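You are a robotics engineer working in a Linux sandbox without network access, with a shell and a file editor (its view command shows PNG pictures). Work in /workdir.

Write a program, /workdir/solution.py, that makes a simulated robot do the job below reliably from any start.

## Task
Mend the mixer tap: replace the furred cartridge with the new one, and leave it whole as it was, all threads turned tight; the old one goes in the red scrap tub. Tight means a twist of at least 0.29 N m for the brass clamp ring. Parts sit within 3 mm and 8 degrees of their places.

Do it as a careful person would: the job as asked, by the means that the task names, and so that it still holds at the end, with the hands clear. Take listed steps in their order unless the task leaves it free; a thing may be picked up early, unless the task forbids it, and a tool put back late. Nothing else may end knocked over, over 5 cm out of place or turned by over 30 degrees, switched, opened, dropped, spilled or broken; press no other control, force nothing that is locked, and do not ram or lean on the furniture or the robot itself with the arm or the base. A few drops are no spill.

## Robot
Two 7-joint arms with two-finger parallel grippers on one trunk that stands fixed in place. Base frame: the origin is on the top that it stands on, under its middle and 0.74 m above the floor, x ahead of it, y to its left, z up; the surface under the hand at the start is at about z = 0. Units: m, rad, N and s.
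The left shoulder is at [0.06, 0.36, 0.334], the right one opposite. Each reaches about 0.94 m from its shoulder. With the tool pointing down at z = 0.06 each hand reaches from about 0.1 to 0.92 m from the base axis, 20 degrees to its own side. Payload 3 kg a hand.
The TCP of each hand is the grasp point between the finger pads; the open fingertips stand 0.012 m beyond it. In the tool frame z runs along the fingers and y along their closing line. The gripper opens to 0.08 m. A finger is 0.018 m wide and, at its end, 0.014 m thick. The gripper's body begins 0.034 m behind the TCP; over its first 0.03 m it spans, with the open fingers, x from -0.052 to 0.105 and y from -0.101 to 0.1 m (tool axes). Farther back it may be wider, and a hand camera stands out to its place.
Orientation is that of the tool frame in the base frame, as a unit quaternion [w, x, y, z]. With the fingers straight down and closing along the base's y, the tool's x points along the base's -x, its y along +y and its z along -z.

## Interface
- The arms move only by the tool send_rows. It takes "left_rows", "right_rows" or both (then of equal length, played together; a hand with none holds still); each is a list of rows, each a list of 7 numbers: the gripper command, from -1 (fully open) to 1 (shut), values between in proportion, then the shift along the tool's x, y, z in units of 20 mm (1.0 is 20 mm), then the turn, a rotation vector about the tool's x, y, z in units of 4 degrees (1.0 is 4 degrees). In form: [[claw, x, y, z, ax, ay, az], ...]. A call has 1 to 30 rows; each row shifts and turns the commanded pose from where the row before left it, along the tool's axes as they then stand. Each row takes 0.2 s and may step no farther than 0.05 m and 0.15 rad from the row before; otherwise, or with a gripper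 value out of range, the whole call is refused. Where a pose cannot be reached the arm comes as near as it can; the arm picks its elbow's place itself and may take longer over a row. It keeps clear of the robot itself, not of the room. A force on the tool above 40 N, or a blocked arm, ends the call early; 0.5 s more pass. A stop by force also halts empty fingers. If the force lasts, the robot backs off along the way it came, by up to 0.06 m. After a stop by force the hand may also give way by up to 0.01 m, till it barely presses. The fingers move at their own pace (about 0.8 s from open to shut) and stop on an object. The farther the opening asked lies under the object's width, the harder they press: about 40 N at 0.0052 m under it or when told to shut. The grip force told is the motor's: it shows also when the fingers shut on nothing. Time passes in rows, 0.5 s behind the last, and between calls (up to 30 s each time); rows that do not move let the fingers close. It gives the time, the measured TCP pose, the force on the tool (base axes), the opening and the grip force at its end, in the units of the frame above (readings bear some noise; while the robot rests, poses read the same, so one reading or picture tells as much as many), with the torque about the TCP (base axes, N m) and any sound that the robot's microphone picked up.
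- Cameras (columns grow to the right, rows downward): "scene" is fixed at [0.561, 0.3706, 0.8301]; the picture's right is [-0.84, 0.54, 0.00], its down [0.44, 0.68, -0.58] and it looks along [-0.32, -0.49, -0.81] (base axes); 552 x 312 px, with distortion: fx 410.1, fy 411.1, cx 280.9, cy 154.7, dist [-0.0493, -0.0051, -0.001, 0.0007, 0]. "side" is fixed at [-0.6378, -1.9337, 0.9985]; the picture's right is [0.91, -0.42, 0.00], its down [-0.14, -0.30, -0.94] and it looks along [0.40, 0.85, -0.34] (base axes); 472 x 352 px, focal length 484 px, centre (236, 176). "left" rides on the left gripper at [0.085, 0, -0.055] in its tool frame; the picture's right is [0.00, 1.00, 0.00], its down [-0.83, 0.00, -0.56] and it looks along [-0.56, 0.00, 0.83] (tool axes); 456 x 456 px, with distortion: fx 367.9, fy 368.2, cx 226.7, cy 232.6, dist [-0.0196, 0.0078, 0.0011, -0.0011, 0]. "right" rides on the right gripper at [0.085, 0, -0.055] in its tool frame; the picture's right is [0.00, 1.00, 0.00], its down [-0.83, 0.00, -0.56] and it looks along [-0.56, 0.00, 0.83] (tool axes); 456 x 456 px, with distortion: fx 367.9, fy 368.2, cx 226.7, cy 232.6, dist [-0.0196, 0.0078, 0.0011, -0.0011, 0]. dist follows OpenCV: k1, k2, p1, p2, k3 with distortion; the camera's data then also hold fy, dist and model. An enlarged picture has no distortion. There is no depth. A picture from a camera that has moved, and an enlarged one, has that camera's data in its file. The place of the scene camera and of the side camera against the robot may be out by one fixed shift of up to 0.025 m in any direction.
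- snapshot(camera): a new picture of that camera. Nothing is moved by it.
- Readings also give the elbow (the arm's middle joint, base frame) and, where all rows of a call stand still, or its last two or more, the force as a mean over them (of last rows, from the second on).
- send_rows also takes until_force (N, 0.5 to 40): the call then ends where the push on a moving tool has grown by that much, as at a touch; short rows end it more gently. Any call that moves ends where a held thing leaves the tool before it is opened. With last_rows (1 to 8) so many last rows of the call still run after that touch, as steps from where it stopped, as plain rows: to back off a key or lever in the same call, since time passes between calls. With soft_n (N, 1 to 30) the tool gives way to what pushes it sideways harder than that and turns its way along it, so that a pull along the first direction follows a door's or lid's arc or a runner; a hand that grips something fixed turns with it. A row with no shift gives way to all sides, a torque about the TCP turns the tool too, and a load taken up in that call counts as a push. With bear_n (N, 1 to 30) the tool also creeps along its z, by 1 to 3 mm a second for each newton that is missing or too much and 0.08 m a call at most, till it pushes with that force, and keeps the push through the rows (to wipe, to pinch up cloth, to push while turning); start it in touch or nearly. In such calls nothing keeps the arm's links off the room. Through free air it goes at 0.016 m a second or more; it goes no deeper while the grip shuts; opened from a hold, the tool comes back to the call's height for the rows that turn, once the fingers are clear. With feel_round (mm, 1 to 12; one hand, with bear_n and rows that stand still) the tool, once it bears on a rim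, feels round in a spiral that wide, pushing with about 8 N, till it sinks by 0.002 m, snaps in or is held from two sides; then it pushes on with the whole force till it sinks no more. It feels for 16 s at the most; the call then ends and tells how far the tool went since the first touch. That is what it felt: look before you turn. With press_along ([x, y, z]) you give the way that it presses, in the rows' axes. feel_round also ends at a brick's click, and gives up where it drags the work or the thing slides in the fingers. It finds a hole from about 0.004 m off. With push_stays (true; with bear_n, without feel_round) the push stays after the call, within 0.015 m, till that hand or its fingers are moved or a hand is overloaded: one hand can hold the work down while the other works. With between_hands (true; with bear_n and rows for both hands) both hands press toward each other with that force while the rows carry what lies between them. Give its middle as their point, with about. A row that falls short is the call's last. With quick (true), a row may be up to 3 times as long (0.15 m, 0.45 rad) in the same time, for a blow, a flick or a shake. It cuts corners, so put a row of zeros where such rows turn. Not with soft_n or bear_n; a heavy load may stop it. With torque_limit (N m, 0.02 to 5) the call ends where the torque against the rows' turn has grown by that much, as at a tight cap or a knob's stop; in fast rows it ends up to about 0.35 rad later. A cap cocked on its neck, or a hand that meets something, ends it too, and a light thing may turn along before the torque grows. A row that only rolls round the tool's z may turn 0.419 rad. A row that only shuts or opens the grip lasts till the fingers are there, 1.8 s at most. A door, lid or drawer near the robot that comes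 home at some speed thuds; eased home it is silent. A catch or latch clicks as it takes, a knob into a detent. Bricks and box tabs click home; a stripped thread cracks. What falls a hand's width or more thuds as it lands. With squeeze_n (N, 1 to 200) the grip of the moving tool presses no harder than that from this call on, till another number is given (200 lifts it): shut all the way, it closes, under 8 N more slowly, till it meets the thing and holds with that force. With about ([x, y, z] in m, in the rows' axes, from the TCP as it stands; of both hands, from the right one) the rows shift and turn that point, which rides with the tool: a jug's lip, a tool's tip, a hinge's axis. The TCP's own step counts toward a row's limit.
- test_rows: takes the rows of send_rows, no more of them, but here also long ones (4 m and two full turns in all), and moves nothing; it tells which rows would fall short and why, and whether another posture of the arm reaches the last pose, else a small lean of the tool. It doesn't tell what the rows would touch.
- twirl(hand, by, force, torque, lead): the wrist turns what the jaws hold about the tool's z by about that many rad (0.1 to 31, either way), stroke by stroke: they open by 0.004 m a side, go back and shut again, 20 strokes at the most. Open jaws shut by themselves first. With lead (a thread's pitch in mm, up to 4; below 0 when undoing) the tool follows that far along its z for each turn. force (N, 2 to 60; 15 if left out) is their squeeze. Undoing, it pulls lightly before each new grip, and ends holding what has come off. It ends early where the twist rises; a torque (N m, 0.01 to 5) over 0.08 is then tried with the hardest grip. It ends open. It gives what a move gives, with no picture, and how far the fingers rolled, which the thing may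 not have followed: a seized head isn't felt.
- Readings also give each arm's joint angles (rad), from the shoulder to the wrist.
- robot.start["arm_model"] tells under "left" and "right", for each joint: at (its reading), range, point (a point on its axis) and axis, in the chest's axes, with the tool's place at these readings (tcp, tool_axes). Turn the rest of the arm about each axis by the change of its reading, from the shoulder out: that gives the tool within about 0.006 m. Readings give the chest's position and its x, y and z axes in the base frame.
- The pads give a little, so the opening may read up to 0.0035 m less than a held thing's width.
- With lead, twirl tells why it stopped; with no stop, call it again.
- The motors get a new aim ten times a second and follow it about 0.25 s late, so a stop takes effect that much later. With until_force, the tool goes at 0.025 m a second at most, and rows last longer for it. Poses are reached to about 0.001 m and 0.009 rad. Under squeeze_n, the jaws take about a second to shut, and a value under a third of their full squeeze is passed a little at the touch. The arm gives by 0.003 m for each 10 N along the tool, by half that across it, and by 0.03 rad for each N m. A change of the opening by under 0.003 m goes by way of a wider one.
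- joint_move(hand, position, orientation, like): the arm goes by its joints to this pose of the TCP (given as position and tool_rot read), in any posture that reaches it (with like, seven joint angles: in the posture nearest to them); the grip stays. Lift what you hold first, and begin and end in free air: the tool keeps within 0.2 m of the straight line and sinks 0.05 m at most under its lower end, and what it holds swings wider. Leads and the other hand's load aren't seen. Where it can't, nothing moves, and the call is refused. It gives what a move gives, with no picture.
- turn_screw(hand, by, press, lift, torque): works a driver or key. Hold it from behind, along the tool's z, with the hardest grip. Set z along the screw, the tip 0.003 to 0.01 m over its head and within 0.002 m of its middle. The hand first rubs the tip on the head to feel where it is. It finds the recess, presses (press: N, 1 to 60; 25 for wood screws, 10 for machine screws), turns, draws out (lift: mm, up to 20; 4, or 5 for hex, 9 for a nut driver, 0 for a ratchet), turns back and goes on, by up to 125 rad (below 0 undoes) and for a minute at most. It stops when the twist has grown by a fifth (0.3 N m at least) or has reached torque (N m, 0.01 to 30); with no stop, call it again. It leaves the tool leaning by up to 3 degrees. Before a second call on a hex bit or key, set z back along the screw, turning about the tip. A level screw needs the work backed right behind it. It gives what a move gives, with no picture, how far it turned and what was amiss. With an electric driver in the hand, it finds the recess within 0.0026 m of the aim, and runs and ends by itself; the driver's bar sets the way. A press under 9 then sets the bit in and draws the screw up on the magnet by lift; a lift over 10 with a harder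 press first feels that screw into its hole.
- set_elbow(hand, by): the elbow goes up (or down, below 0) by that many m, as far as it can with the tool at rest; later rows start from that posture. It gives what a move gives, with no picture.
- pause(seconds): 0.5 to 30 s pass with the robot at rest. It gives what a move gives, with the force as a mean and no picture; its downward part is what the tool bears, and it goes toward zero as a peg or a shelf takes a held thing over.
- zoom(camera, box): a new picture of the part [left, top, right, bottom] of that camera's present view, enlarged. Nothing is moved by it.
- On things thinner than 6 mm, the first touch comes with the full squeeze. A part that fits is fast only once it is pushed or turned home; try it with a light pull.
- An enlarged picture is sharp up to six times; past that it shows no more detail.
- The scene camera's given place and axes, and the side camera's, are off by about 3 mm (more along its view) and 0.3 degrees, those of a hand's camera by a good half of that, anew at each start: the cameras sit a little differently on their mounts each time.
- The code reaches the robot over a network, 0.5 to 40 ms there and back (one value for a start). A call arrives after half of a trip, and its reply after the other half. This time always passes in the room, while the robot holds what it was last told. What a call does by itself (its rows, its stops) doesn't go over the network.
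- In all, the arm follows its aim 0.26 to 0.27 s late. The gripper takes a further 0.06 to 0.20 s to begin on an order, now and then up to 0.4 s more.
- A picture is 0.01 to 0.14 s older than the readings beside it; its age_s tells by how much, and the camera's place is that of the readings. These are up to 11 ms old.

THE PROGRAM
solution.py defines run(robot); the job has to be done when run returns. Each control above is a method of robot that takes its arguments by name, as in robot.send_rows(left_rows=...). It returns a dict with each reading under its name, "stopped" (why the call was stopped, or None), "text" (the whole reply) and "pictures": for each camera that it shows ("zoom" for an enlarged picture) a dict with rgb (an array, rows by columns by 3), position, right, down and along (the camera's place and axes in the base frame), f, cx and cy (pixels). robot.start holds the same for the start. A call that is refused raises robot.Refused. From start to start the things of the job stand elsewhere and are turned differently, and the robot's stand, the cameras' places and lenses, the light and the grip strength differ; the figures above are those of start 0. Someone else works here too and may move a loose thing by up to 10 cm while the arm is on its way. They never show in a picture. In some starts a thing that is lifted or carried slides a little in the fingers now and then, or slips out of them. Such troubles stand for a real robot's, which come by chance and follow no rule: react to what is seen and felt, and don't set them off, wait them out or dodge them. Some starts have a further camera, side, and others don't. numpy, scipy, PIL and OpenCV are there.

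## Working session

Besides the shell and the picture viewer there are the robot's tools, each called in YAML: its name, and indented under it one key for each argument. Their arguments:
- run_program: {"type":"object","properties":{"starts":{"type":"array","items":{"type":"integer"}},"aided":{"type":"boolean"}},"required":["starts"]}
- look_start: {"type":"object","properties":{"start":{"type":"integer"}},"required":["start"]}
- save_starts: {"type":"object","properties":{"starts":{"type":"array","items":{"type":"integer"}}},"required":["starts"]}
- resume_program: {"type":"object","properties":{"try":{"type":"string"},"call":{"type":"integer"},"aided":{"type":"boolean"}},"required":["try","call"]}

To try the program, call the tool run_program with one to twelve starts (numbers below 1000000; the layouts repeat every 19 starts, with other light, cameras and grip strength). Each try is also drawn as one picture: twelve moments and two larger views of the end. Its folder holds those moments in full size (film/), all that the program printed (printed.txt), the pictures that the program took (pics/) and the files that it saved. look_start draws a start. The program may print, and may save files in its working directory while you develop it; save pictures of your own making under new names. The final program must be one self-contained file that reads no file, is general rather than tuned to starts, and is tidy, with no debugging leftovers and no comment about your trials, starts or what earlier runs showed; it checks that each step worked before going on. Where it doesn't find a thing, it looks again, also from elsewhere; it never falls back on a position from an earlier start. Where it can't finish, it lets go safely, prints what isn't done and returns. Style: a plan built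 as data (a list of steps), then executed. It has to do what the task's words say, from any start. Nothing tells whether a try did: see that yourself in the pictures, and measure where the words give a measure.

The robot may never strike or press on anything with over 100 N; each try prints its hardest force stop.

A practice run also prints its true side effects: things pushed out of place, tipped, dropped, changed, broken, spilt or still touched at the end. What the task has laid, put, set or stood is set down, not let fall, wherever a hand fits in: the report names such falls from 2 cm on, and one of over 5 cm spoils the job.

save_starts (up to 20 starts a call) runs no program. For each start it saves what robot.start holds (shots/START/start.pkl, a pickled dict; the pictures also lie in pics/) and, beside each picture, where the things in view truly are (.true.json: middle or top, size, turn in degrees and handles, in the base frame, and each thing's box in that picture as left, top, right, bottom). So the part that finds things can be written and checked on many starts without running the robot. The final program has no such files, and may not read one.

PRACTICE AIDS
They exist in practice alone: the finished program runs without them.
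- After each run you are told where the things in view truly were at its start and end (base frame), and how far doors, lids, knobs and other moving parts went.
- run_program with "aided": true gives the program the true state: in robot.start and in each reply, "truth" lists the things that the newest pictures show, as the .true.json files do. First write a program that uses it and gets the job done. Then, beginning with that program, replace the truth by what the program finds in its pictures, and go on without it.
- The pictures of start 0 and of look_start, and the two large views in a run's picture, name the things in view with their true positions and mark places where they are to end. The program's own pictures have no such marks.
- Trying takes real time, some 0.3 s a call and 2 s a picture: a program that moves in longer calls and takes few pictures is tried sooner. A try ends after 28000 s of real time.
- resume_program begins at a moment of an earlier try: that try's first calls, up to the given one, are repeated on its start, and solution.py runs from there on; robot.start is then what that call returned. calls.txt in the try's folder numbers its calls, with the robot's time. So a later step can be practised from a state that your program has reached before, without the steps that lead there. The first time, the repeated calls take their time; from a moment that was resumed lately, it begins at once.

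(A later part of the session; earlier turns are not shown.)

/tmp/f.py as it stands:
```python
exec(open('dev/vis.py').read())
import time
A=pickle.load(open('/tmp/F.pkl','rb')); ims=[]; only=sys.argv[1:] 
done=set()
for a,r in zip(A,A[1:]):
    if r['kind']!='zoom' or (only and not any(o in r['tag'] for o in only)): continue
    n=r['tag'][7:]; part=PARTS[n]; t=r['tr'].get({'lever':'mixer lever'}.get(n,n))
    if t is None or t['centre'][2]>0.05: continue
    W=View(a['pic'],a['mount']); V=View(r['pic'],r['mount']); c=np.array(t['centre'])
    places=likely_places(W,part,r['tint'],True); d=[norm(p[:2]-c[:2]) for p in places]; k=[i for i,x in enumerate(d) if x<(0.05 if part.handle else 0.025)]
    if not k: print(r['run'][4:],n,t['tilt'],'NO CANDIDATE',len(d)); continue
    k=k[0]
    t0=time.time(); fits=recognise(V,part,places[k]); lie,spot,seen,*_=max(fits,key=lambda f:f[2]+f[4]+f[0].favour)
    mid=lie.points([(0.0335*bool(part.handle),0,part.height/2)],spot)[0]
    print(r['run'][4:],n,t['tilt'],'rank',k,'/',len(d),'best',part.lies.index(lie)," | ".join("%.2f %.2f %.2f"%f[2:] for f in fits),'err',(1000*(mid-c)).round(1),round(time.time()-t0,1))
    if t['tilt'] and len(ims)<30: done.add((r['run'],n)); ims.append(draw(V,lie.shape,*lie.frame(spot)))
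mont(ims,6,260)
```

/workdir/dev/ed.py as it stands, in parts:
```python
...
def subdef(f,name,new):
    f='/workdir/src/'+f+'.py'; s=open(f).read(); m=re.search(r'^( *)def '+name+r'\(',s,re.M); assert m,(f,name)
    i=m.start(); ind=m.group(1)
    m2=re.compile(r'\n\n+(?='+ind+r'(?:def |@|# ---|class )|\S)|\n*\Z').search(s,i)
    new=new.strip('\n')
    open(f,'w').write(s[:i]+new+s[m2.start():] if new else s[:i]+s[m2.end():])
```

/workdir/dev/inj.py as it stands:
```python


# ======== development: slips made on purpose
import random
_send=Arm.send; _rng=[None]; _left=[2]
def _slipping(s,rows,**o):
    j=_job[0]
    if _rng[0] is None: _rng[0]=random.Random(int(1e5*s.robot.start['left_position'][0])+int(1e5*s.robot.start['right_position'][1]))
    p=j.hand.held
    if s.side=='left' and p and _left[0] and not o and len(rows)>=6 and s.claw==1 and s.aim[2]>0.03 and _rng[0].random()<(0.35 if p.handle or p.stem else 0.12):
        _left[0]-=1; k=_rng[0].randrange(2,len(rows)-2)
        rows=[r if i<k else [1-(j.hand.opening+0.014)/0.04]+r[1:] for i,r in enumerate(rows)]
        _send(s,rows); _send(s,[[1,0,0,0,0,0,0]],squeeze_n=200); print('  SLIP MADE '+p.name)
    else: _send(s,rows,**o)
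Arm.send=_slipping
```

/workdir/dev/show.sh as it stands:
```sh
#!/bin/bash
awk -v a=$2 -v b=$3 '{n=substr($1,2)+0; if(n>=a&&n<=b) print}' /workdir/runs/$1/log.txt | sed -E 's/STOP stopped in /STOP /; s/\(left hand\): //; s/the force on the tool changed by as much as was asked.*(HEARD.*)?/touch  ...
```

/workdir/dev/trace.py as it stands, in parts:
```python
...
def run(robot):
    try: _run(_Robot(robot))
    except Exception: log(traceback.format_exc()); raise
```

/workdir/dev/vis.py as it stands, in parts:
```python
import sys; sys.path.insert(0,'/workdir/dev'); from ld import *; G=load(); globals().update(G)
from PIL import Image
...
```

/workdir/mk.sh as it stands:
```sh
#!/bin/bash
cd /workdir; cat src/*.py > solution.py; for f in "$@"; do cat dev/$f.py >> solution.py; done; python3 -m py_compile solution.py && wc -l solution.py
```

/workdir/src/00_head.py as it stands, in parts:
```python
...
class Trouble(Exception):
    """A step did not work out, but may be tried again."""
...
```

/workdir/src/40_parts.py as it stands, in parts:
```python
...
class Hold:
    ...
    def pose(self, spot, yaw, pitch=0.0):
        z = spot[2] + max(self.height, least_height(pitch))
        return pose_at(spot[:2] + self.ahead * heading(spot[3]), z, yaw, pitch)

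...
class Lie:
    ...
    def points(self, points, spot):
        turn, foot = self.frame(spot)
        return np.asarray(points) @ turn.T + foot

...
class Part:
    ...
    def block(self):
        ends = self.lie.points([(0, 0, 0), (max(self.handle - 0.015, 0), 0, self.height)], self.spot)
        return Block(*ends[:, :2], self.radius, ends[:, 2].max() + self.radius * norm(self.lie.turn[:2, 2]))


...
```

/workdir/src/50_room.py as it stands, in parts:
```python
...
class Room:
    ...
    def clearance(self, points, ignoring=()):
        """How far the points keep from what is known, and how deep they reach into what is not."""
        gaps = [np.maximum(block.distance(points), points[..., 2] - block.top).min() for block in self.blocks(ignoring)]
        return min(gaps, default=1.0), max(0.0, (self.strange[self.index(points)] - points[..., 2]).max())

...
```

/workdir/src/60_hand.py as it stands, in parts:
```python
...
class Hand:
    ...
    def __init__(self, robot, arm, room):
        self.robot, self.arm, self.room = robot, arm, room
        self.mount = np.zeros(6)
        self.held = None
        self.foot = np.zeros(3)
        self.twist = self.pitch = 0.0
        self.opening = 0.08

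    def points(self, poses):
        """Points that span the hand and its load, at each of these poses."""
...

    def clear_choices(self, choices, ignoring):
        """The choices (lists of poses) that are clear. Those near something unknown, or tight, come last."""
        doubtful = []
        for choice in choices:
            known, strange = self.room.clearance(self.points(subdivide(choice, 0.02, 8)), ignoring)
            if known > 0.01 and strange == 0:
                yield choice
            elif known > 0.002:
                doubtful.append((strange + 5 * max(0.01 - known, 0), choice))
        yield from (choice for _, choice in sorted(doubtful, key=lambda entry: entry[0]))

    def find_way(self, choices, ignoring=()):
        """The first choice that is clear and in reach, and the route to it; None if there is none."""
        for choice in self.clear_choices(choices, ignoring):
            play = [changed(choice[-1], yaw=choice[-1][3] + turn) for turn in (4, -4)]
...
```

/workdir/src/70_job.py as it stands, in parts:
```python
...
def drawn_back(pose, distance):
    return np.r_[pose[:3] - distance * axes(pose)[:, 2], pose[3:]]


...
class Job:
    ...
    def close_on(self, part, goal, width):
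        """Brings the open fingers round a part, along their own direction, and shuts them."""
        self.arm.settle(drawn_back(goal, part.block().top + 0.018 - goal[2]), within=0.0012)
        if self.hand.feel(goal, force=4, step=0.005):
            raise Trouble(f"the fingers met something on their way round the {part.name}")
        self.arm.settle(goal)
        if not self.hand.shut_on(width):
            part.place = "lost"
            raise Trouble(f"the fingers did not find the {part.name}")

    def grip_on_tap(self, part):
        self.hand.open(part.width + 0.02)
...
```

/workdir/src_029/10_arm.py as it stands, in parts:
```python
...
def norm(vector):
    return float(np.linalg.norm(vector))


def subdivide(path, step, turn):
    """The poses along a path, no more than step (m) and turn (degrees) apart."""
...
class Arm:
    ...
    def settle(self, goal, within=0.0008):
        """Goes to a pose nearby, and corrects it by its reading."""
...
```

run_program:
  starts: [4,23,30,31,33,36,37,39,35,40,41,42]
  aided: true

```text
start 4: the program crashed; ended at 143 s after 137 calls; force stops 0; side effects: mixer dome is still touched; picture: runs/030_start4/film.png
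truly, at the start (base frame, m): new cartridge middle [0.123, -0.122, 0.036], turned 133.0 degrees; chrome dome middle [0.01, -0.2, 0.12], turned 90.0 degrees; mixer lever middle [0.044, -0.2, 0.155], turned 90.0 degrees; red scrap tub top [0.295, -0.04, 0.004], turned -84.0 degrees; red scrap tub middle [0.295, -0.04, 0.02], turned 96.0 degrees
truly, at the end (base frame, m): new cartridge middle [0.123, -0.122, 0.036], turned 133.0 degrees; red stop ring middle [0.01, -0.2, 0.126], turned 90.0 degrees; brass clamp ring middle [0.01, -0.2, 0.113], turned 90.0 degrees; chrome dome middle [0.01, -0.2, 0.198], turned 82.0 degrees; mixer lever middle [0.118, -0.07, 0.012], turned 55.0 degrees; furred cartridge middle [0.011, -0.2, 0.117], turned 90.0 degrees; red scrap tub top [0.295, -0.04, 0.004], turned -84.0 degrees; leaflet middle [-0.238, -0.164, 0.133], turned 90.0 degrees; red scrap tub middle [0.295, -0.04, 0.02], turned 96.0 degrees
  the fingers met something on their way round the lever
  SLIP MADE lever
  the lever has left the fingers
Traceback (most recent call last):
  File "solution.py", line 1929, in run
    try: _run(_Robot(robot))
         ~~~~^^^^^^^^^^^^^^^
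  File "solution.py", line 1848, in run
    if not carry_out(job, action, part):
           ~~~~~~~~~^^^^^^^^^^^^^^^^^^^
  File "solution.py", line 1837, in carry_out
    action(job, job.parts[part]) if part else action(job)
    ~~~~~~^^^^^^^^^^^^^^^^^^^^^^
  File "solution.py", line 1591, in take_off
    self.set_down(part)
    ~~~~~~~~~~~~~^^^^^^
  File "solution.py", line 1578, in set_down
    self.hand.go(ways, purpose="to a free place")
    ~~~~~~~~~~~~^^^^^^^^^^^^^^^^^^^^^^^^^^^^^^^^^
  File "solution.py", line 1088, in go
    if way and self.follow(way[1]):
               ~~~~~~~~~~~^^^^^^^^
  File "solution.py", line 1111, in follow
    arrived = self.arm.move(*path, **options)
  File "solution.py", line 144, in move
    self.send(self.rows(stretch), **options)
    ~~~~~~~~~^^^^^^^^^^^^^^^^^^^^^^^^^^^^^^^
  File "solution.py", line 1940, in _slipping
    if s.side=='left' and p and _left[0] and not o and len(rows)>=6 and s.claw==1 and s.aim[2]>0.03 and _rng[0].random()<(0.35 if p.handle or p.stem else 0.12):
                                                                                                                                              ^^^^^^
AttributeError: 'Part' object has no attribute 'stem'

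start 23: the program crashed; ended at 145 s after 143 calls; force stops 0; side effects: mixer dome is still touched; picture: runs/030_start23/film.png
truly, at the start (base frame, m): new cartridge middle [0.123, -0.122, 0.036], turned 133.0 degrees; chrome dome middle [0.01, -0.2, 0.12], turned 90.0 degrees; mixer lever middle [0.043, -0.2, 0.155], turned 90.0 degrees; red scrap tub top [0.295, -0.04, 0.004], turned -84.0 degrees; red scrap tub middle [0.295, -0.04, 0.02], turned 96.0 degrees
truly, at the end (base frame, m): new cartridge middle [0.123, -0.122, 0.036], turned 133.0 degrees; chrome dome middle [0.011, -0.2, 0.2], turned 90.0 degrees; mixer lever middle [0.268, -0.251, 0.017], turned -21.0 degrees; red scrap tub top [0.295, -0.04, 0.004], turned -84.0 degrees; leaflet middle [-0.238, -0.164, 0.133], turned 90.0 degrees; red scrap tub middle [0.295, -0.04, 0.02], turned 96.0 degrees
  stopped in row 21 (left hand): the arm was blocked (arm near the other arm); the commanded pose is now the measured one
Traceback (most recent call last):
  File "solution.py", line 1929, in run
    try: _run(_Robot(robot))
         ~~~~^^^^^^^^^^^^^^^
  File "solution.py", line 1848, in run
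    if not carry_out(job, action, part):
           ~~~~~~~~~^^^^^^^^^^^^^^^^^^^
  File "solution.py", line 1837, in carry_out
    action(job, job.parts[part]) if part else action(job)
    ~~~~~~^^^^^^^^^^^^^^^^^^^^^^
  File "solution.py", line 1591, in take_off
    self.set_down(part)
    ~~~~~~~~~~~~~^^^^^^
  File "solution.py", line 1578, in set_down
    self.hand.go(ways, purpose="to a free place")
    ~~~~~~~~~~~~^^^^^^^^^^^^^^^^^^^^^^^^^^^^^^^^^
  File "solution.py", line 1088, in go
    if way and self.follow(way[1]):
               ~~~~~~~~~~~^^^^^^^^
  File "solution.py", line 1111, in follow
    arrived = self.arm.move(*path, **options)
  File "solution.py", line 144, in move
    self.send(self.rows(stretch), **options)
    ~~~~~~~~~^^^^^^^^^^^^^^^^^^^^^^^^^^^^^^^
  File "solution.py", line 1940, in _slipping
    if s.side=='left' and p and _left[0] and not o and len(rows)>=6 and s.claw==1 and s.aim[2]>0.03 and _rng[0].random()<(0.35 if p.handle or p.stem else 0.12):
                                                                                                                                              ^^^^^^
AttributeError: 'Part' object has no attribute 'stem'

start 30: the program crashed; ended at 77 s after 57 calls; force stops 0; side effects: mixer dome is still touched; picture: runs/030_start30/film.png
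truly, at the start (base frame, m): new cartridge middle [0.113, 0.078, 0.036], turned -152.0 degrees; chrome dome middle [0.01, -0.15, 0.12], turned 90.0 degrees; mixer lever middle [0.044, -0.15, 0.155], turned 90.0 degrees; red scrap tub top [0.295, 0.01, 0.004], turned -84.0 degrees; red scrap tub middle [0.295, 0.01, 0.02], turned 96.0 degrees
truly, at the end (base frame, m): new cartridge middle [0.113, 0.078, 0.036], turned -152.0 degrees; brass clamp ring middle [0.01, -0.15, 0.113], turned 90.0 degrees; chrome dome middle [0.01, -0.149, 0.198], turned 90.0 degrees; mixer lever middle [0.223, -0.111, 0.017], turned -150.0 degrees; red scrap tub top [0.295, 0.01, 0.004], turned -84.0 degrees; leaflet middle [-0.2, -0.142, 0.133], turned 78.0 degrees; red scrap tub middle [0.295, 0.01, 0.02], turned 96.0 degrees
Traceback (most recent call last):
  File "solution.py", line 1929, in run
    try: _run(_Robot(robot))
         ~~~~^^^^^^^^^^^^^^^
  File "solution.py", line 1848, in run
    if not carry_out(job, action, part):
           ~~~~~~~~~^^^^^^^^^^^^^^^^^^^
  File "solution.py", line 1837, in carry_out
    action(job, job.parts[part]) if part else action(job)
    ~~~~~~^^^^^^^^^^^^^^^^^^^^^^
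  File "solution.py", line 1591, in take_off
    self.set_down(part)
    ~~~~~~~~~~~~~^^^^^^
  File "solution.py", line 1578, in set_down
    self.hand.go(ways, purpose="to a free place")
    ~~~~~~~~~~~~^^^^^^^^^^^^^^^^^^^^^^^^^^^^^^^^^
  File "solution.py", line 1088, in go
    if way and self.follow(way[1]):
               ~~~~~~~~~~~^^^^^^^^
  File "solution.py", line 1111, in follow
    arrived = self.arm.move(*path, **options)
  File "solution.py", line 144, in move
    self.send(self.rows(stretch), **options)
    ~~~~~~~~~^^^^^^^^^^^^^^^^^^^^^^^^^^^^^^^
  File "solution.py", line 1940, in _slipping
    if s.side=='left' and p and _left[0] and not o and len(rows)>=6 and s.claw==1 and s.aim[2]>0.03 and _rng[0].random()<(0.35 if p.handle or p.stem else 0.12):
                                                                                                                                              ^^^^^^
AttributeError: 'Part' object has no attribute 'stem'

start 31: the program crashed; ended at 78 s after 59 calls; force stops 0; side effects: mixer dome is still touched; picture: runs/030_start31/film.png
truly, at the start (base frame, m): new cartridge middle [0.22, -0.116, 0.036], turned -130.0 degrees; chrome dome middle [0.34, 0.0, 0.12], turned -90.0 degrees; mixer lever middle [0.306, 0.0, 0.155], turned -90.0 degrees; red scrap tub top [0.055, -0.16, 0.004], turned 96.0 degrees; leaflet middle [0.589, 0.084, 0.133], turned -104.0 degrees
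truly, at the end (base frame, m): new cartridge middle [0.22, -0.116, 0.036], turned -130.0 degrees; red stop ring middle [0.34, 0.0, 0.126], turned -90.0 degrees; brass clamp ring middle [0.34, 0.0, 0.113], turned -90.0 degrees; chrome dome middle [0.34, 0.0, 0.198], turned -90.0 degrees; mixer lever middle [0.395, 0.163, 0.017], turned -131.0 degrees; furred cartridge middle [0.339, 0.0, 0.117], turned -90.0 degrees; red scrap tub top [0.055, -0.16, 0.004], turned 96.0 degrees; leaflet middle [0.589, 0.084, 0.133], turned -104.0 degrees; red scrap tub middle [0.055, -0.16, 0.02], turned -84.0 degrees
Traceback (most recent call last):
  File "solution.py", line 1929, in run
    try: _run(_Robot(robot))
         ~~~~^^^^^^^^^^^^^^^
  File "solution.py", line 1848, in run
    if not carry_out(job, action, part):
           ~~~~~~~~~^^^^^^^^^^^^^^^^^^^
  File "solution.py", line 1837, in carry_out
    action(job, job.parts[part]) if part else action(job)
    ~~~~~~^^^^^^^^^^^^^^^^^^^^^^
  File "solution.py", line 1591, in take_off
    self.set_down(part)
    ~~~~~~~~~~~~~^^^^^^
  File "solution.py", line 1578, in set_down
    self.hand.go(ways, purpose="to a free place")
    ~~~~~~~~~~~~^^^^^^^^^^^^^^^^^^^^^^^^^^^^^^^^^
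  File "solution.py", line 1088, in go
    if way and self.follow(way[1]):
               ~~~~~~~~~~~^^^^^^^^
  File "solution.py", line 1111, in follow
    arrived = self.arm.move(*path, **options)
  File "solution.py", line 144, in move
    self.send(self.rows(stretch), **options)
    ~~~~~~~~~^^^^^^^^^^^^^^^^^^^^^^^^^^^^^^^
  File "solution.py", line 1940, in _slipping
    if s.side=='left' and p and _left[0] and not o and len(rows)>=6 and s.claw==1 and s.aim[2]>0.03 and _rng[0].random()<(0.35 if p.handle or p.stem else 0.12):
                                                                                                                                              ^^^^^^
AttributeError: 'Part' object has no attribute 'stem'

start 33: the program crashed; ended at 84 s after 62 calls; force stops 0; side effects: mixer dome is still touched; picture: runs/030_start33/film.png
truly, at the start (base frame, m): new cartridge middle [0.263, -0.238, 0.036], turned -141.0 degrees; chrome dome middle [0.34, 0.0, 0.12], turned -90.0 degrees; mixer lever middle [0.306, 0.0, 0.155], turned -90.0 degrees; red scrap tub top [0.055, -0.16, 0.004], turned 96.0 degrees; leaflet middle [0.556, 0.099, 0.133], turned -99.0 degrees
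truly, at the end (base frame, m): red stop ring middle [0.34, 0.0, 0.126], turned -90.0 degrees; brass clamp ring middle [0.34, 0.0, 0.113], turned -90.0 degrees; chrome dome middle [0.341, 0.001, 0.197], turned -90.0 degrees; mixer lever middle [0.428, 0.364, 0.017], turned -100.0 degrees; furred cartridge middle [0.339, 0.0, 0.117], turned -90.0 degrees; red scrap tub top [0.055, -0.16, 0.004], turned 96.0 degrees; leaflet middle [0.556, 0.099, 0.133], turned -99.0 degrees; red scrap tub middle [0.055, -0.16, 0.02], turned -84.0 degrees
Traceback (most recent call last):
  File "solution.py", line 1929, in run
    try: _run(_Robot(robot))
         ~~~~^^^^^^^^^^^^^^^
  File "solution.py", line 1848, in run
    if not carry_out(job, action, part):
           ~~~~~~~~~^^^^^^^^^^^^^^^^^^^
  File "solution.py", line 1837, in carry_out
    action(job, job.parts[part]) if part else action(job)
    ~~~~~~^^^^^^^^^^^^^^^^^^^^^^
  File "solution.py", line 1591, in take_off
    self.set_down(part)
    ~~~~~~~~~~~~~^^^^^^
  File "solution.py", line 1578, in set_down
    self.hand.go(ways, purpose="to a free place")
    ~~~~~~~~~~~~^^^^^^^^^^^^^^^^^^^^^^^^^^^^^^^^^
  File "solution.py", line 1088, in go
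    if way and self.follow(way[1]):
               ~~~~~~~~~~~^^^^^^^^
  File "solution.py", line 1111, in follow
    arrived = self.arm.move(*path, **options)
  File "solution.py", line 144, in move
    self.send(self.rows(stretch), **options)
    ~~~~~~~~~^^^^^^^^^^^^^^^^^^^^^^^^^^^^^^^
  File "solution.py", line 1940, in _slipping
    if s.side=='left' and p and _left[0] and not o and len(rows)>=6 and s.claw==1 and s.aim[2]>0.03 and _rng[0].random()<(0.35 if p.handle or p.stem else 0.12):
                                                                                                                                              ^^^^^^
AttributeError: 'Part' object has no attribute 'stem'

start 36: the program crashed; ended at 87 s after 60 calls; force stops 0; side effects: mixer dome is still touched; picture: runs/030_start36/film.png
truly, at the start (base frame, m): new cartridge middle [0.209, -0.147, 0.036], turned -133.0 degrees; chrome dome middle [0.29, 0.15, 0.12], turned -90.0 degrees; mixer lever middle [0.256, 0.15, 0.155], turned -90.0 degrees; red scrap tub top [0.162, -0.035, 0.004], turned -176.0 degrees; leaflet middle [0.547, 0.119, 0.133], turned -79.0 degrees
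truly, at the end (base frame, m): new cartridge middle [0.209, -0.147, 0.036], turned -133.0 degrees; red stop ring middle [0.29, 0.15, 0.126], turned -90.0 degrees; brass clamp ring middle [0.29, 0.15, 0.113], turned -90.0 degrees; chrome dome middle [0.29, 0.15, 0.199], turned -90.0 degrees; mixer lever middle [0.451, -0.075, 0.012], turned -151.0 degrees; furred cartridge middle [0.289, 0.15, 0.117], turned -90.0 degrees; red scrap tub top [0.162, -0.035, 0.004], turned -176.0 degrees; leaflet middle [0.547, 0.119, 0.133], turned -79.0 degrees; red scrap tub middle [0.162, -0.035, 0.02], turned 4.0 degrees; little body lotion bottle middle [0.31, -1.07, 0.036], turned -90.0 degrees; white dental kit middle [0.39, -1.07, 0.013], turned -90.0 degrees; blue dental kit middle [0.45, -1.07, 0.013], turned -90.0 degrees; little conditioner bottle middle [0.31, -1.14, 0.036], turned -90.0 degrees; little bath gel bottle middle [0.22, -1.14, 0.036], turned -90.0 degrees
  SLIP MADE lever
  the lever has left the fingers
Traceback (most recent call last):
  File "solution.py", line 1929, in run
    try: _run(_Robot(robot))
         ~~~~^^^^^^^^^^^^^^^
  File "solution.py", line 1848, in run
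    if not carry_out(job, action, part):
           ~~~~~~~~~^^^^^^^^^^^^^^^^^^^
  File "solution.py", line 1837, in carry_out
    action(job, job.parts[part]) if part else action(job)
    ~~~~~~^^^^^^^^^^^^^^^^^^^^^^
  File "solution.py", line 1591, in take_off
    self.set_down(part)
    ~~~~~~~~~~~~~^^^^^^
  File "solution.py", line 1578, in set_down
    self.hand.go(ways, purpose="to a free place")
    ~~~~~~~~~~~~^^^^^^^^^^^^^^^^^^^^^^^^^^^^^^^^^
  File "solution.py", line 1088, in go
    if way and self.follow(way[1]):
               ~~~~~~~~~~~^^^^^^^^
  File "solution.py", line 1111, in follow
    arrived = self.arm.move(*path, **options)
  File "solution.py", line 144, in move
    self.send(self.rows(stretch), **options)
    ~~~~~~~~~^^^^^^^^^^^^^^^^^^^^^^^^^^^^^^^
  File "solution.py", line 1940, in _slipping
    if s.side=='left' and p and _left[0] and not o and len(rows)>=6 and s.claw==1 and s.aim[2]>0.03 and _rng[0].random()<(0.35 if p.handle or p.stem else 0.12):
                                                                                                                                              ^^^^^^
AttributeError: 'Part' object has no attribute 'stem'

start 37: the program crashed; ended at 81 s after 59 calls; force stops 0; side effects: mixer dome is still touched; picture: runs/030_start37/film.png
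truly, at the start (base frame, m): new cartridge middle [0.33, -0.284, 0.036], turned -158.0 degrees; chrome dome middle [0.34, 0.0, 0.12], turned -90.0 degrees; mixer lever middle [0.306, 0.0, 0.155], turned -90.0 degrees; red scrap tub top [0.055, -0.16, 0.004], turned 96.0 degrees; leaflet middle [0.567, 0.051, 0.133], turned -74.0 degrees
truly, at the end (base frame, m): new cartridge middle [0.33, -0.284, 0.036], turned -158.0 degrees; red stop ring middle [0.34, 0.0, 0.126], turned -90.0 degrees; brass clamp ring middle [0.34, 0.0, 0.113], turned -90.0 degrees; chrome dome middle [0.34, 0.001, 0.198], turned -90.0 degrees; mixer lever middle [0.223, -0.091, 0.017], turned -150.0 degrees; furred cartridge middle [0.339, 0.0, 0.117], turned -90.0 degrees; red scrap tub top [0.055, -0.16, 0.004], turned 96.0 degrees; leaflet middle [0.567, 0.051, 0.133], turned -74.0 degrees; red scrap tub middle [0.055, -0.16, 0.02], turned -84.0 degrees
Traceback (most recent call last):
  File "solution.py", line 1929, in run
    try: _run(_Robot(robot))
         ~~~~^^^^^^^^^^^^^^^
  File "solution.py", line 1848, in run
    if not carry_out(job, action, part):
           ~~~~~~~~~^^^^^^^^^^^^^^^^^^^
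  File "solution.py", line 1837, in carry_out
    action(job, job.parts[part]) if part else action(job)
    ~~~~~~^^^^^^^^^^^^^^^^^^^^^^
  File "solution.py", line 1591, in take_off
    self.set_down(part)
    ~~~~~~~~~~~~~^^^^^^
  File "solution.py", line 1578, in set_down
    self.hand.go(ways, purpose="to a free place")
    ~~~~~~~~~~~~^^^^^^^^^^^^^^^^^^^^^^^^^^^^^^^^^
  File "solution.py", line 1088, in go
    if way and self.follow(way[1]):
               ~~~~~~~~~~~^^^^^^^^
  File "solution.py", line 1111, in follow
    arrived = self.arm.move(*path, **options)
  File "solution.py", line 144, in move
    self.send(self.rows(stretch), **options)
    ~~~~~~~~~^^^^^^^^^^^^^^^^^^^^^^^^^^^^^^^
  File "solution.py", line 1940, in _slipping
    if s.side=='left' and p and _left[0] and not o and len(rows)>=6 and s.claw==1 and s.aim[2]>0.03 and _rng[0].random()<(0.35 if p.handle or p.stem else 0.12):
                                                                                                                                              ^^^^^^
AttributeError: 'Part' object has no attribute 'stem'

start 39: the program crashed; ended at 92 s after 135 calls; force stops 0; side effects: mixer dome is still touched; picture: runs/030_start39/film.png
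truly, at the start (base frame, m): new cartridge middle [0.236, 0.018, 0.036], turned -62.0 degrees; chrome dome middle [0.06, -0.2, 0.12], turned 90.0 degrees; mixer lever middle [0.094, -0.2, 0.155], turned 90.0 degrees; red scrap tub top [0.345, -0.04, 0.004], turned -84.0 degrees; red scrap tub middle [0.345, -0.04, 0.02], turned 96.0 degrees
truly, at the end (base frame, m): new cartridge middle [0.236, 0.018, 0.036], turned -62.0 degrees; red stop ring middle [0.06, -0.2, 0.126], turned 90.0 degrees; brass clamp ring middle [0.06, -0.2, 0.113], turned 90.0 degrees; chrome dome middle [0.06, -0.2, 0.196], turned 90.0 degrees; mixer lever middle [0.331, -0.212, 0.017], turned 68.0 degrees; furred cartridge middle [0.061, -0.2, 0.117], turned 90.0 degrees; red scrap tub top [0.345, -0.04, 0.004], turned -84.0 degrees; leaflet middle [-0.224, -0.171, 0.133], turned 84.0 degrees; red scrap tub middle [0.345, -0.04, 0.02], turned 96.0 degrees
Traceback (most recent call last):
  File "solution.py", line 1929, in run
    try: _run(_Robot(robot))
         ~~~~^^^^^^^^^^^^^^^
  File "solution.py", line 1848, in run
    if not carry_out(job, action, part):
           ~~~~~~~~~^^^^^^^^^^^^^^^^^^^
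  File "solution.py", line 1837, in carry_out
    action(job, job.parts[part]) if part else action(job)
    ~~~~~~^^^^^^^^^^^^^^^^^^^^^^
  File "solution.py", line 1591, in take_off
    self.set_down(part)
    ~~~~~~~~~~~~~^^^^^^
  File "solution.py", line 1578, in set_down
    self.hand.go(ways, purpose="to a free place")
    ~~~~~~~~~~~~^^^^^^^^^^^^^^^^^^^^^^^^^^^^^^^^^
  File "solution.py", line 1088, in go
    if way and self.follow(way[1]):
               ~~~~~~~~~~~^^^^^^^^
  File "solution.py", line 1111, in follow
    arrived = self.arm.move(*path, **options)
  File "solution.py", line 144, in move
    self.send(self.rows(stretch), **options)
    ~~~~~~~~~^^^^^^^^^^^^^^^^^^^^^^^^^^^^^^^
  File "solution.py", line 1940, in _slipping
    if s.side=='left' and p and _left[0] and not o and len(rows)>=6 and s.claw==1 and s.aim[2]>0.03 and _rng[0].random()<(0.35 if p.handle or p.stem else 0.12):
                                                                                                                                              ^^^^^^
AttributeError: 'Part' object has no attribute 'stem'

start 35: the program crashed; ended at 84 s after 59 calls; force stops 0; side effects: mixer dome is still touched; picture: runs/030_start35/film.png
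truly, at the start (base frame, m): new cartridge middle [0.214, -0.228, 0.036], turned 3.0 degrees; chrome dome middle [0.34, 0.0, 0.12], turned -90.0 degrees; mixer lever middle [0.306, 0.0, 0.155], turned -90.0 degrees; red scrap tub top [0.055, -0.16, 0.004], turned 96.0 degrees; leaflet middle [0.52, 0.096, 0.133], turned -92.0 degrees
truly, at the end (base frame, m): new cartridge middle [0.214, -0.228, 0.036], turned 3.0 degrees; red stop ring middle [0.34, 0.0, 0.126], turned -90.0 degrees; brass clamp ring middle [0.34, 0.0, 0.113], turned -90.0 degrees; chrome dome middle [0.34, 0.001, 0.199], turned -90.0 degrees; mixer lever middle [0.295, 0.222, 0.017], turned -132.0 degrees; furred cartridge middle [0.339, 0.0, 0.117], turned -90.0 degrees; red scrap tub top [0.055, -0.16, 0.004], turned 96.0 degrees; leaflet middle [0.52, 0.096, 0.133], turned -92.0 degrees; red scrap tub middle [0.055, -0.16, 0.02], turned -84.0 degrees
Traceback (most recent call last):
  File "solution.py", line 1929, in run
    try: _run(_Robot(robot))
         ~~~~^^^^^^^^^^^^^^^
  File "solution.py", line 1848, in run
    if not carry_out(job, action, part):
           ~~~~~~~~~^^^^^^^^^^^^^^^^^^^
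  File "solution.py", line 1837, in carry_out
    action(job, job.parts[part]) if part else action(job)
    ~~~~~~^^^^^^^^^^^^^^^^^^^^^^
  File "solution.py", line 1591, in take_off
    self.set_down(part)
    ~~~~~~~~~~~~~^^^^^^
  File "solution.py", line 1578, in set_down
    self.hand.go(ways, purpose="to a free place")
    ~~~~~~~~~~~~^^^^^^^^^^^^^^^^^^^^^^^^^^^^^^^^^
  File "solution.py", line 1088, in go
    if way and self.follow(way[1]):
               ~~~~~~~~~~~^^^^^^^^
  File "solution.py", line 1111, in follow
    arrived = self.arm.move(*path, **options)
  File "solution.py", line 144, in move
    self.send(self.rows(stretch), **options)
    ~~~~~~~~~^^^^^^^^^^^^^^^^^^^^^^^^^^^^^^^
  File "solution.py", line 1940, in _slipping
    if s.side=='left' and p and _left[0] and not o and len(rows)>=6 and s.claw==1 and s.aim[2]>0.03 and _rng[0].random()<(0.35 if p.handle or p.stem else 0.12):
                                                                                                                                              ^^^^^^
AttributeError: 'Part' object has no attribute 'stem'

start 40: the program crashed; ended at 81 s after 60 calls; force stops 0; side effects: mixer dome is still touched; picture: runs/030_start40/film.png
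truly, at the start (base frame, m): new cartridge middle [0.136, -0.012, 0.036], turned -124.0 degrees; chrome dome middle [0.01, -0.15, 0.12], turned 90.0 degrees; mixer lever middle [0.044, -0.15, 0.155], turned 90.0 degrees; red scrap tub top [0.295, 0.01, 0.004], turned -84.0 degrees; red scrap tub middle [0.295, 0.01, 0.02], turned 96.0 degrees
truly, at the end (base frame, m): new cartridge middle [0.136, -0.012, 0.036], turned -124.0 degrees; chrome dome middle [0.01, -0.151, 0.197], turned 90.0 degrees; mixer lever middle [0.274, -0.166, 0.017], turned -169.0 degrees; red scrap tub top [0.295, 0.01, 0.004], turned -84.0 degrees; leaflet middle [-0.231, -0.23, 0.133], turned 76.0 degrees; red scrap tub middle [0.295, 0.01, 0.02], turned 96.0 degrees
Traceback (most recent call last):
  File "solution.py", line 1929, in run
    try: _run(_Robot(robot))
         ~~~~^^^^^^^^^^^^^^^
  File "solution.py", line 1848, in run
    if not carry_out(job, action, part):
           ~~~~~~~~~^^^^^^^^^^^^^^^^^^^
  File "solution.py", line 1837, in carry_out
    action(job, job.parts[part]) if part else action(job)
    ~~~~~~^^^^^^^^^^^^^^^^^^^^^^
  File "solution.py", line 1591, in take_off
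    self.set_down(part)
    ~~~~~~~~~~~~~^^^^^^
  File "solution.py", line 1578, in set_down
    self.hand.go(ways, purpose="to a free place")
    ~~~~~~~~~~~~^^^^^^^^^^^^^^^^^^^^^^^^^^^^^^^^^
  File "solution.py", line 1088, in go
    if way and self.follow(way[1]):
               ~~~~~~~~~~~^^^^^^^^
  File "solution.py", line 1111, in follow
    arrived = self.arm.move(*path, **options)
  File "solution.py", line 144, in move
    self.send(self.rows(stretch), **options)
    ~~~~~~~~~^^^^^^^^^^^^^^^^^^^^^^^^^^^^^^^
  File "solution.py", line 1940, in _slipping
    if s.side=='left' and p and _left[0] and not o and len(rows)>=6 and s.claw==1 and s.aim[2]>0.03 and _rng[0].random()<(0.35 if p.handle or p.stem else 0.12):
                                                                                                                                              ^^^^^^
AttributeError: 'Part' object has no attribute 'stem'

start 41: the program crashed; ended at 83 s after 61 calls; force stops 0; side effects: mixer dome is still touched; picture: runs/030_start41/film.png
truly, at the start (base frame, m): new cartridge middle [0.389, -0.231, 0.036], turned -69.0 degrees; chrome dome middle [0.34, 0.0, 0.12], turned -90.0 degrees; mixer lever middle [0.306, 0.0, 0.155], turned -90.0 degrees; red scrap tub top [0.055, -0.16, 0.004], turned 96.0 degrees; leaflet middle [0.579, 0.107, 0.133], turned -102.0 degrees
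truly, at the end (base frame, m): new cartridge middle [0.389, -0.231, 0.036], turned -69.0 degrees; red stop ring middle [0.34, 0.0, 0.126], turned -90.0 degrees; brass clamp ring middle [0.34, 0.0, 0.113], turned -90.0 degrees; chrome dome middle [0.339, 0.0, 0.198], turned -90.0 degrees; mixer lever middle [0.224, -0.091, 0.017], turned -149.0 degrees; furred cartridge middle [0.339, 0.0, 0.117], turned -90.0 degrees; red scrap tub top [0.055, -0.16, 0.004], turned 96.0 degrees; leaflet middle [0.579, 0.107, 0.133], turned -102.0 degrees; red scrap tub middle [0.055, -0.16, 0.02], turned -84.0 degrees
Traceback (most recent call last):
  File "solution.py", line 1929, in run
    try: _run(_Robot(robot))
         ~~~~^^^^^^^^^^^^^^^
  File "solution.py", line 1848, in run
    if not carry_out(job, action, part):
           ~~~~~~~~~^^^^^^^^^^^^^^^^^^^
  File "solution.py", line 1837, in carry_out
    action(job, job.parts[part]) if part else action(job)
    ~~~~~~^^^^^^^^^^^^^^^^^^^^^^
  File "solution.py", line 1591, in take_off
    self.set_down(part)
    ~~~~~~~~~~~~~^^^^^^
  File "solution.py", line 1578, in set_down
    self.hand.go(ways, purpose="to a free place")
    ~~~~~~~~~~~~^^^^^^^^^^^^^^^^^^^^^^^^^^^^^^^^^
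  File "solution.py", line 1088, in go
    if way and self.follow(way[1]):
               ~~~~~~~~~~~^^^^^^^^
  File "solution.py", line 1111, in follow
    arrived = self.arm.move(*path, **options)
  File "solution.py", line 144, in move
    self.send(self.rows(stretch), **options)
    ~~~~~~~~~^^^^^^^^^^^^^^^^^^^^^^^^^^^^^^^
  File "solution.py", line 1940, in _slipping
    if s.side=='left' and p and _left[0] and not o and len(rows)>=6 and s.claw==1 and s.aim[2]>0.03 and _rng[0].random()<(0.35 if p.handle or p.stem else 0.12):
                                                                                                                                              ^^^^^^
AttributeError: 'Part' object has no attribute 'stem'

start 42: the program crashed; ended at 109 s after 93 calls; force stops 0; side effects: mixer dome is still touched; picture: runs/030_start42/film.png
truly, at the start (base frame, m): new cartridge middle [0.123, -0.122, 0.036], turned 133.0 degrees; chrome dome middle [0.01, -0.2, 0.12], turned 90.0 degrees; mixer lever middle [0.044, -0.2, 0.155], turned 90.0 degrees; red scrap tub top [0.295, -0.04, 0.004], turned -84.0 degrees
truly, at the end (base frame, m): new cartridge middle [0.123, -0.122, 0.036], turned 133.0 degrees; red stop ring middle [0.01, -0.2, 0.126], turned 90.0 degrees; brass clamp ring middle [0.01, -0.2, 0.113], turned 90.0 degrees; chrome dome middle [0.009, -0.199, 0.198], turned 90.0 degrees; mixer lever middle [0.246, -0.191, 0.017], turned -26.0 degrees; furred cartridge middle [0.011, -0.2, 0.117], turned 90.0 degrees; red scrap tub top [0.295, -0.04, 0.004], turned -84.0 degrees; leaflet middle [-0.238, -0.164, 0.133], turned 90.0 degrees; red scrap tub middle [0.295, -0.04, 0.02], turned 96.0 degrees
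  SLIP MADE lever
  the lever has left the fingers
Traceback (most recent call last):
  File "solution.py", line 1929, in run
    try: _run(_Robot(robot))
         ~~~~^^^^^^^^^^^^^^^
  File "solution.py", line 1848, in run
    if not carry_out(job, action, part):
           ~~~~~~~~~^^^^^^^^^^^^^^^^^^^
  File "solution.py", line 1837, in carry_out
    action(job, job.parts[part]) if part else action(job)
    ~~~~~~^^^^^^^^^^^^^^^^^^^^^^
  File "solution.py", line 1591, in take_off
    self.set_down(part)
    ~~~~~~~~~~~~~^^^^^^
  File "solution.py", line 1578, in set_down
    self.hand.go(ways, purpose="to a free place")
    ~~~~~~~~~~~~^^^^^^^^^^^^^^^^^^^^^^^^^^^^^^^^^
  File "solution.py", line 1088, in go
    if way and self.follow(way[1]):
               ~~~~~~~~~~~^^^^^^^^
  File "solution.py", line 1111, in follow
    arrived = self.arm.move(*path, **options)
  File "solution.py", line 144, in move
    self.send(self.rows(stretch), **options)
    ~~~~~~~~~^^^^^^^^^^^^^^^^^^^^^^^^^^^^^^^
  File "solution.py", line 1940, in _slipping
    if s.side=='left' and p and _left[0] and not o and len(rows)>=6 and s.claw==1 and s.aim[2]>0.03 and _rng[0].random()<(0.35 if p.handle or p.stem else 0.12):
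                                                                                                                                              ^^^^^^
AttributeError: 'Part' object has no attribute 'stem'
```

```bash
cd /workdir && sed -i 's/p.handle or p.stem/p.handle or p.height>0.05/' dev/inj.py && sed -i 's/except Exception: log(traceback.format_exc()); raise/except Exception as e: log(traceback.format_exc()); builtins.print("CRASH",repr(e))/' dev/trace.py; dev/show.sh 030_start4 28 90 230 | awk '/test:/{t++; if(t>4) next} {print}' | head -40; echo; dev/show.sh 030_start23 28 90 230 | awk '/test:/{t++; if(t>4) next} {print}' | head -30
```

```text
[28 24s] test: fall short: row 14, 15, 16, 17, 18 (row 14: the arm would meet the other arm; short by 0.026 m and 0.017 rad; no clear posture rea
[29 24s] test: fall short: row 17, 18, 19, 20 (row 17: the arm would meet the other arm; short by 0.053 m and 0.035 rad; no clear posture reaches
[30 24s] test: fall short: row 14, 15, 16, 17, 18 (row 14: the arm would meet the other arm; short by 0.043 m and 0.017 rad; no clear posture rea
[32 27s] send 6 [ 0.052 -0.1526 0.2987] [-130.1 7.7 0.2] F [-0.3, -0.1, 0.2] T 0.0 gap 0.0799 q[ 0.1 0.5 1.7 2.1 -0.6 1.3 -0.2] 
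[33 28s] send 2 [ 0.0525 -0.1529 0.299 ] [-129.8 8. 0.2] F [0.06, -0.32, 0.19] T 0.02 gap 0.0799 
[36 28s] test: fall short: row 7, 8, 9, 10, 11, 12, 13, 14 (row 7: the arm would meet the other arm; short by 0.003 m and 0.052 rad; another post
[38 33s] send 24 [ 0.0149 -0.1986 0.271 ] [165.2 10.2 -0.2] F [0.2, 0.7, 0.4] T 0.0 gap 0.0799 q[ 0.4 0.8 1.6 2. -1. 1.3 -1.1] 
[39 34s] send 2 [ 0.0144 -0.1985 0.2711] [165.1 9.9 -0. ] F [0.0, -0.01, -0.07] T 0.02 gap 0.0799 
[41 34s] adjust_tap 4 (array([ 0.0097, -0.2004, -0.0002, 0.2104]), array([-0.0002, 0.0009, -0.0005, 0.0007, -0.0005, 0.0007]))
[41 34s] ## take off the lever
[42 35s] send 1 fingers [ 0.0145 -0.1985 0.2711] [165.1 9.9 -0. ] F [-0.03, 0.02, 0.11] T -0.02 gap 0.0619 
[61 43s] send 30 [ 0.2399 -0.0996 0.1999] [-45.4 0.1 0.1] F [0.2, 0.2, -0.6] T -0.04 gap 0.0619 q[-0.3 0.5 1.5 2.4 -0.7 0.9 0.9] 
[62 46s] send 13 [ 0.0087 -0.1995 0.1991] [-8.5 0.1 0.2] F [0.7, -0.5, -0.6] T 0.01 gap 0.0619 q[ 0.6 0.5 1.1 2.1 -0.6 0.9 1.9] 
[63 46s] send 1 [ 0.0091 -0.1994 0.1899] [-8.6 0.1 0.1] F [0.5, 0.1, 0.3] T -0.01 gap 0.0619 
[64 48s] send 8 {'until_force': 4} [ 0.01 -0.2003 0.1624] [-8.6 0.1 -0. ] F [-0.2, -0.3, -0.8] T 0.02 gap 0.0619 
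[64 48s] ## the fingers met something on their way round the lever
[65 49s] send 1 fingers [ 0.01 -0.2003 0.1624] [-8.6 0.1 -0. ] F [0.14, -0.02, -0.1] T 0.0 gap 0.0743 
[69 52s] send 8 {'until_force': 20} [ 0.0097 -0.2008 0.2001] [-28.2 -0.1 -0.2] F [-0.1, 0.0, 1.0] T -0.01 gap 0.0743 
[70 52s] send 1 fingers [ 0.0097 -0.2007 0.2001] [-28.2 -0.1 -0.2] F [-0.05, -0.18, 0.02] T -0.02 gap 0.0621 
[88 54s] send 3 [ 0.0097 -0.2004 0.1996] [-8.3 -0. -0.1] F [-0.1, -0.9, -0.4] T -0.02 gap 0.0621 
[89 55s] send 1 [ 0.0078 -0.2007 0.1912] [-8.4 -0. -0.1] F [-0.2, 0.1, -0.5] T -0.03 gap 0.0621 
[90 56s] send 1 [ 0.0096 -0.2006 0.1909] [-8.5 -0. -0.2] F [0.0, 0.0, -0.4] T 0.01 gap 0.0621 

[28 28s] test: fall short: row 19, 20, 21, 22 (row 19: the arm would meet the other arm; short by 0.063 m and 0.035 rad; no clear posture reaches
[29 28s] test: fall short: row 2, 3, 4, 5, 6, 7, 10 (row 2: the arm would meet the other arm; short by 0.0 m and 0.07 rad; no clear posture reach
[30 28s] test: fall short: row 14, 15, 16, 17, 18 (row 14: the arm would meet the other arm; short by 0.025 m and 0.017 rad; no clear posture rea
[31 28s] test: fall short: row 17, 18, 19, 20 (row 17: the arm would meet the other arm; short by 0.05 m and 0.017 rad; no clear posture reaches 
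[34 30s] send 6 [ 0.0519 -0.1531 0.3005] [-129.8 7.9 0.2] F [-1.1, -0.4, -0.4] T -0.02 gap 0.08 q[ 0.1 0.5 1.7 2.1 -0.6 1.3 -0.2] 
[35 31s] send 2 [ 0.0518 -0.153 0.3005] [-129.6 8. -0. ] F [-0.06, 0.1, -0.01] T -0.06 gap 0.08 
[40 35s] send 24 [ 0.154 -0.138 0.2697] [165.3 3.8 -0.5] F [0.7, 0.7, 0.4] T -0.01 gap 0.08 STOP row 21 the arm was blocked (arm near the other arm); the commanded pose is now the measured one q[-0.1 0.9 1.7 2.2 -1. 1.3 -1.3] 
[40 35s] ## stopped in row 21 the arm was blocked (arm near the other arm); the commanded pose is now the measured one
[41 36s] send 1 fingers [ 0.1554 -0.1376 0.2698] [165.3 3.7 -0.4] F [0.14, -0.15, 0.15] T 0.01 gap 0.08 
[43 41s] send 19 [ 0.2415 -0.0996 0.3199] [-68.5 0.2 -0.1] F [0.5, -0.5, -0.2] T 0.01 gap 0.08 q[-0.6 0.5 1.9 2.2 -0.6 1.2 0.4] 
[44 42s] join 0 [ 0.2398 -0.1003 0.3195] [-68.7 0.3 0.1] F [1.0, 0.7, 0.2] T -0.02 gap 0.08 q[-0.5 0.6 1.9 2.2 -0.6 1.2 0.4] 
[45 43s] join 0 [0.3645 0.0851 0.4911] [-45.3 27.9 -0.2] F [0.4, 0.0, -0.2] T -0.04 gap 0.08 q[-0.9 0.5 2. 1.8 -0.3 2.1 0.3] 
[46 44s] send 2 [0.3644 0.0848 0.491 ] [-45.2 28. -0.1] F [-0.09, 0.13, -0.01] T 0.01 gap 0.08 
[47 44s] find_plates [(6.1, [-0.043, -0.018, 0.0, -82.999]), (6.0, [0.364, -0.276, 0.0, -14.708]), (5.9, [-0.036, -0.045, 0.0, 140.572]), (5.7, [0.375, -0.272, 0.0, -4.708])]
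[47 44s] find_tub [ 0.2932 -0.0395 0. 96.0764] [0.295, -0.04, 0.02]
[48 50s] join 0 [ 0.219 -0.131 0.4924] [-79.7 26.1 0.1] F [-0.2, -0.1, -0.9] T 0.02 gap 0.08 q[ 0.3 0.5 1.3 1.3 -0.4 2.1 0.2] 
[49 51s] send 2 [ 0.219 -0.1309 0.4925] [-79.7 26.1 0.1] F [-0.07, 0.14, -0.04] T 0.01 gap 0.08 
[50 51s] find_plates [(7.8, [0.014, -0.198, 0.0, -179.799]), (5.9, [0.014, -0.448, 0.0, -49.764]), (5.8, [0.024, -0.451, 0.0, -41.309]), (5.4, [-0.042, -0.393, 0.0, -221.309])]
[51 51s] find_tub [ 0.2931 -0.0396 0. 96.261 ] [0.295, -0.04, 0.02]
[52 58s] join 0 [ 0.298 -0.2118 0.434 ] [-69.8 24.1 0.1] F [-0.7, 0.7, 0.6] T -0.04 gap 0.08 q[ 0.8 0.7 0.8 0.9 -0.4 2.1 0.2] 
[53 59s] send 2 [ 0.2982 -0.2117 0.4343] [-69.8 24. 0.1] F [0.0, -0.06, 0.24] T -0.01 gap 0.08 
[54 59s] find_plates [(7.3, [0.015, -0.199, 0.0, 180.0]), (6.3, [0.146, -0.531, 0.0, 44.712]), (5.9, [0.168, -0.522, 0.0, -27.44]), (5.7, [-0.004, -0.207, 0.0, -15.006])]
[54 59s] find_tub [ 0.2934 -0.0403 0. 96.0003] [0.295, -0.04, 0.02]
[57 70s] send 21 [ 0.0145 -0.1959 0.2678] [-44.5 9.9 0.2] F [-0.2, 0.0, 0.4] T 0.05 gap 0.08 q[ 0.5 0.4 1.2 2. -0.2 1.1 1. ] 
[58 71s] send 2 [ 0.0147 -0.1958 0.2679] [-44.6 9.9 0.2] F [0.16, -0.12, 0.08] T -0.02 gap 0.08 
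[62 73s] send 7 [ 0.0138 -0.1984 0.2692] [-94.9 9.9 -0.3] F [0.2, 0.8, -0.2] T -0.01 gap 0.08 q[ 0.6 0.5 1.2 1.9 -0.5 1.3 0.3] 
[63 74s] send 2 [ 0.0137 -0.1975 0.2691] [-94.7 9.9 -0.2] F [-0.07, 0.23, -0.03] T -0.01 gap 0.08 
[79 76s] send 6 [ 0.0516 -0.1514 0.2997] [-129.7 7.8 0.1] F [0.4, 0.7, 1.0] T 0.0 gap 0.08 q[ 0.1 0.5 1.7 2.1 -0.6 1.3 -0.3] 
[80 77s] send 2 [ 0.0516 -0.1516 0.2995] [-129.4 8. 0.1] F [-0.06, 0.17, 0.07] T -0.02 gap 0.08 
[86 83s] send 28 [ 0.0131 -0.1979 0.2702] [165.6 10.1 -0. ] F [0.2, 0.1, -0.8] T -0.04 gap 0.08 q[ 0.4 0.8 1.6 2.1 -1. 1.3 -1.1] 
```

```bash
cd /workdir && cat > /tmp/e.py <<'E'
import sys; sys.path.insert(0,'/workdir/dev'); from ed import *
f='60_hand'
subdef(f,'clear_choices','''
    def clear_choices(self, choices, ignoring):
        """The choices (lists of poses) that are clear. Last come those that are tight, near the unknown or failed before."""
        doubtful = []
        for choice in choices:
            known, strange = self.room.clearance(self.points(subdivide(choice, 0.02, 8)), ignoring)
            failed = sum(any(norm(pose[:3] - bad[:3]) < 0.006 and norm(pose[3:] - bad[3:]) < 6 for pose in choice)
                         for bad in self.failed_grips)
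            if known > 0.01 and strange == 0 and not failed:
                yield choice
            elif known > 0.002 and failed < 3:
                doubtful.append((strange + 5 * max(0.01 - known, 0) + 0.1 * failed, choice))
        yield from (choice for _, choice in sorted(doubtful, key=lambda entry: entry[0]))
''')
sub(f,"        self.opening = 0.08\n","        self.opening = 0.08\n        self.failed_grips = []\n")
f='70_job'
sub(f,'''        self.arm.settle(drawn_back(goal, part.block().top''','''        self.hand.failed_grips.append(goal)
        self.arm.settle(drawn_back(goal, part.block().top''')
sub(f,'''            part.place = "lost"
            raise Trouble(f"the fingers did not find the {part.name}")
''','''            part.place = "lost"
            raise Trouble(f"the fingers did not find the {part.name}")
        self.hand.failed_grips.pop()
''')
sub(f,'''raise Trouble(f"the fingers met something on their way round the {part.name}")''','''raise Trouble(f"the fingers did not get round the {part.name}")''')
E
python3 /tmp/e.py; ./mk.sh trace inj
```

```text
1950 solution.py
```

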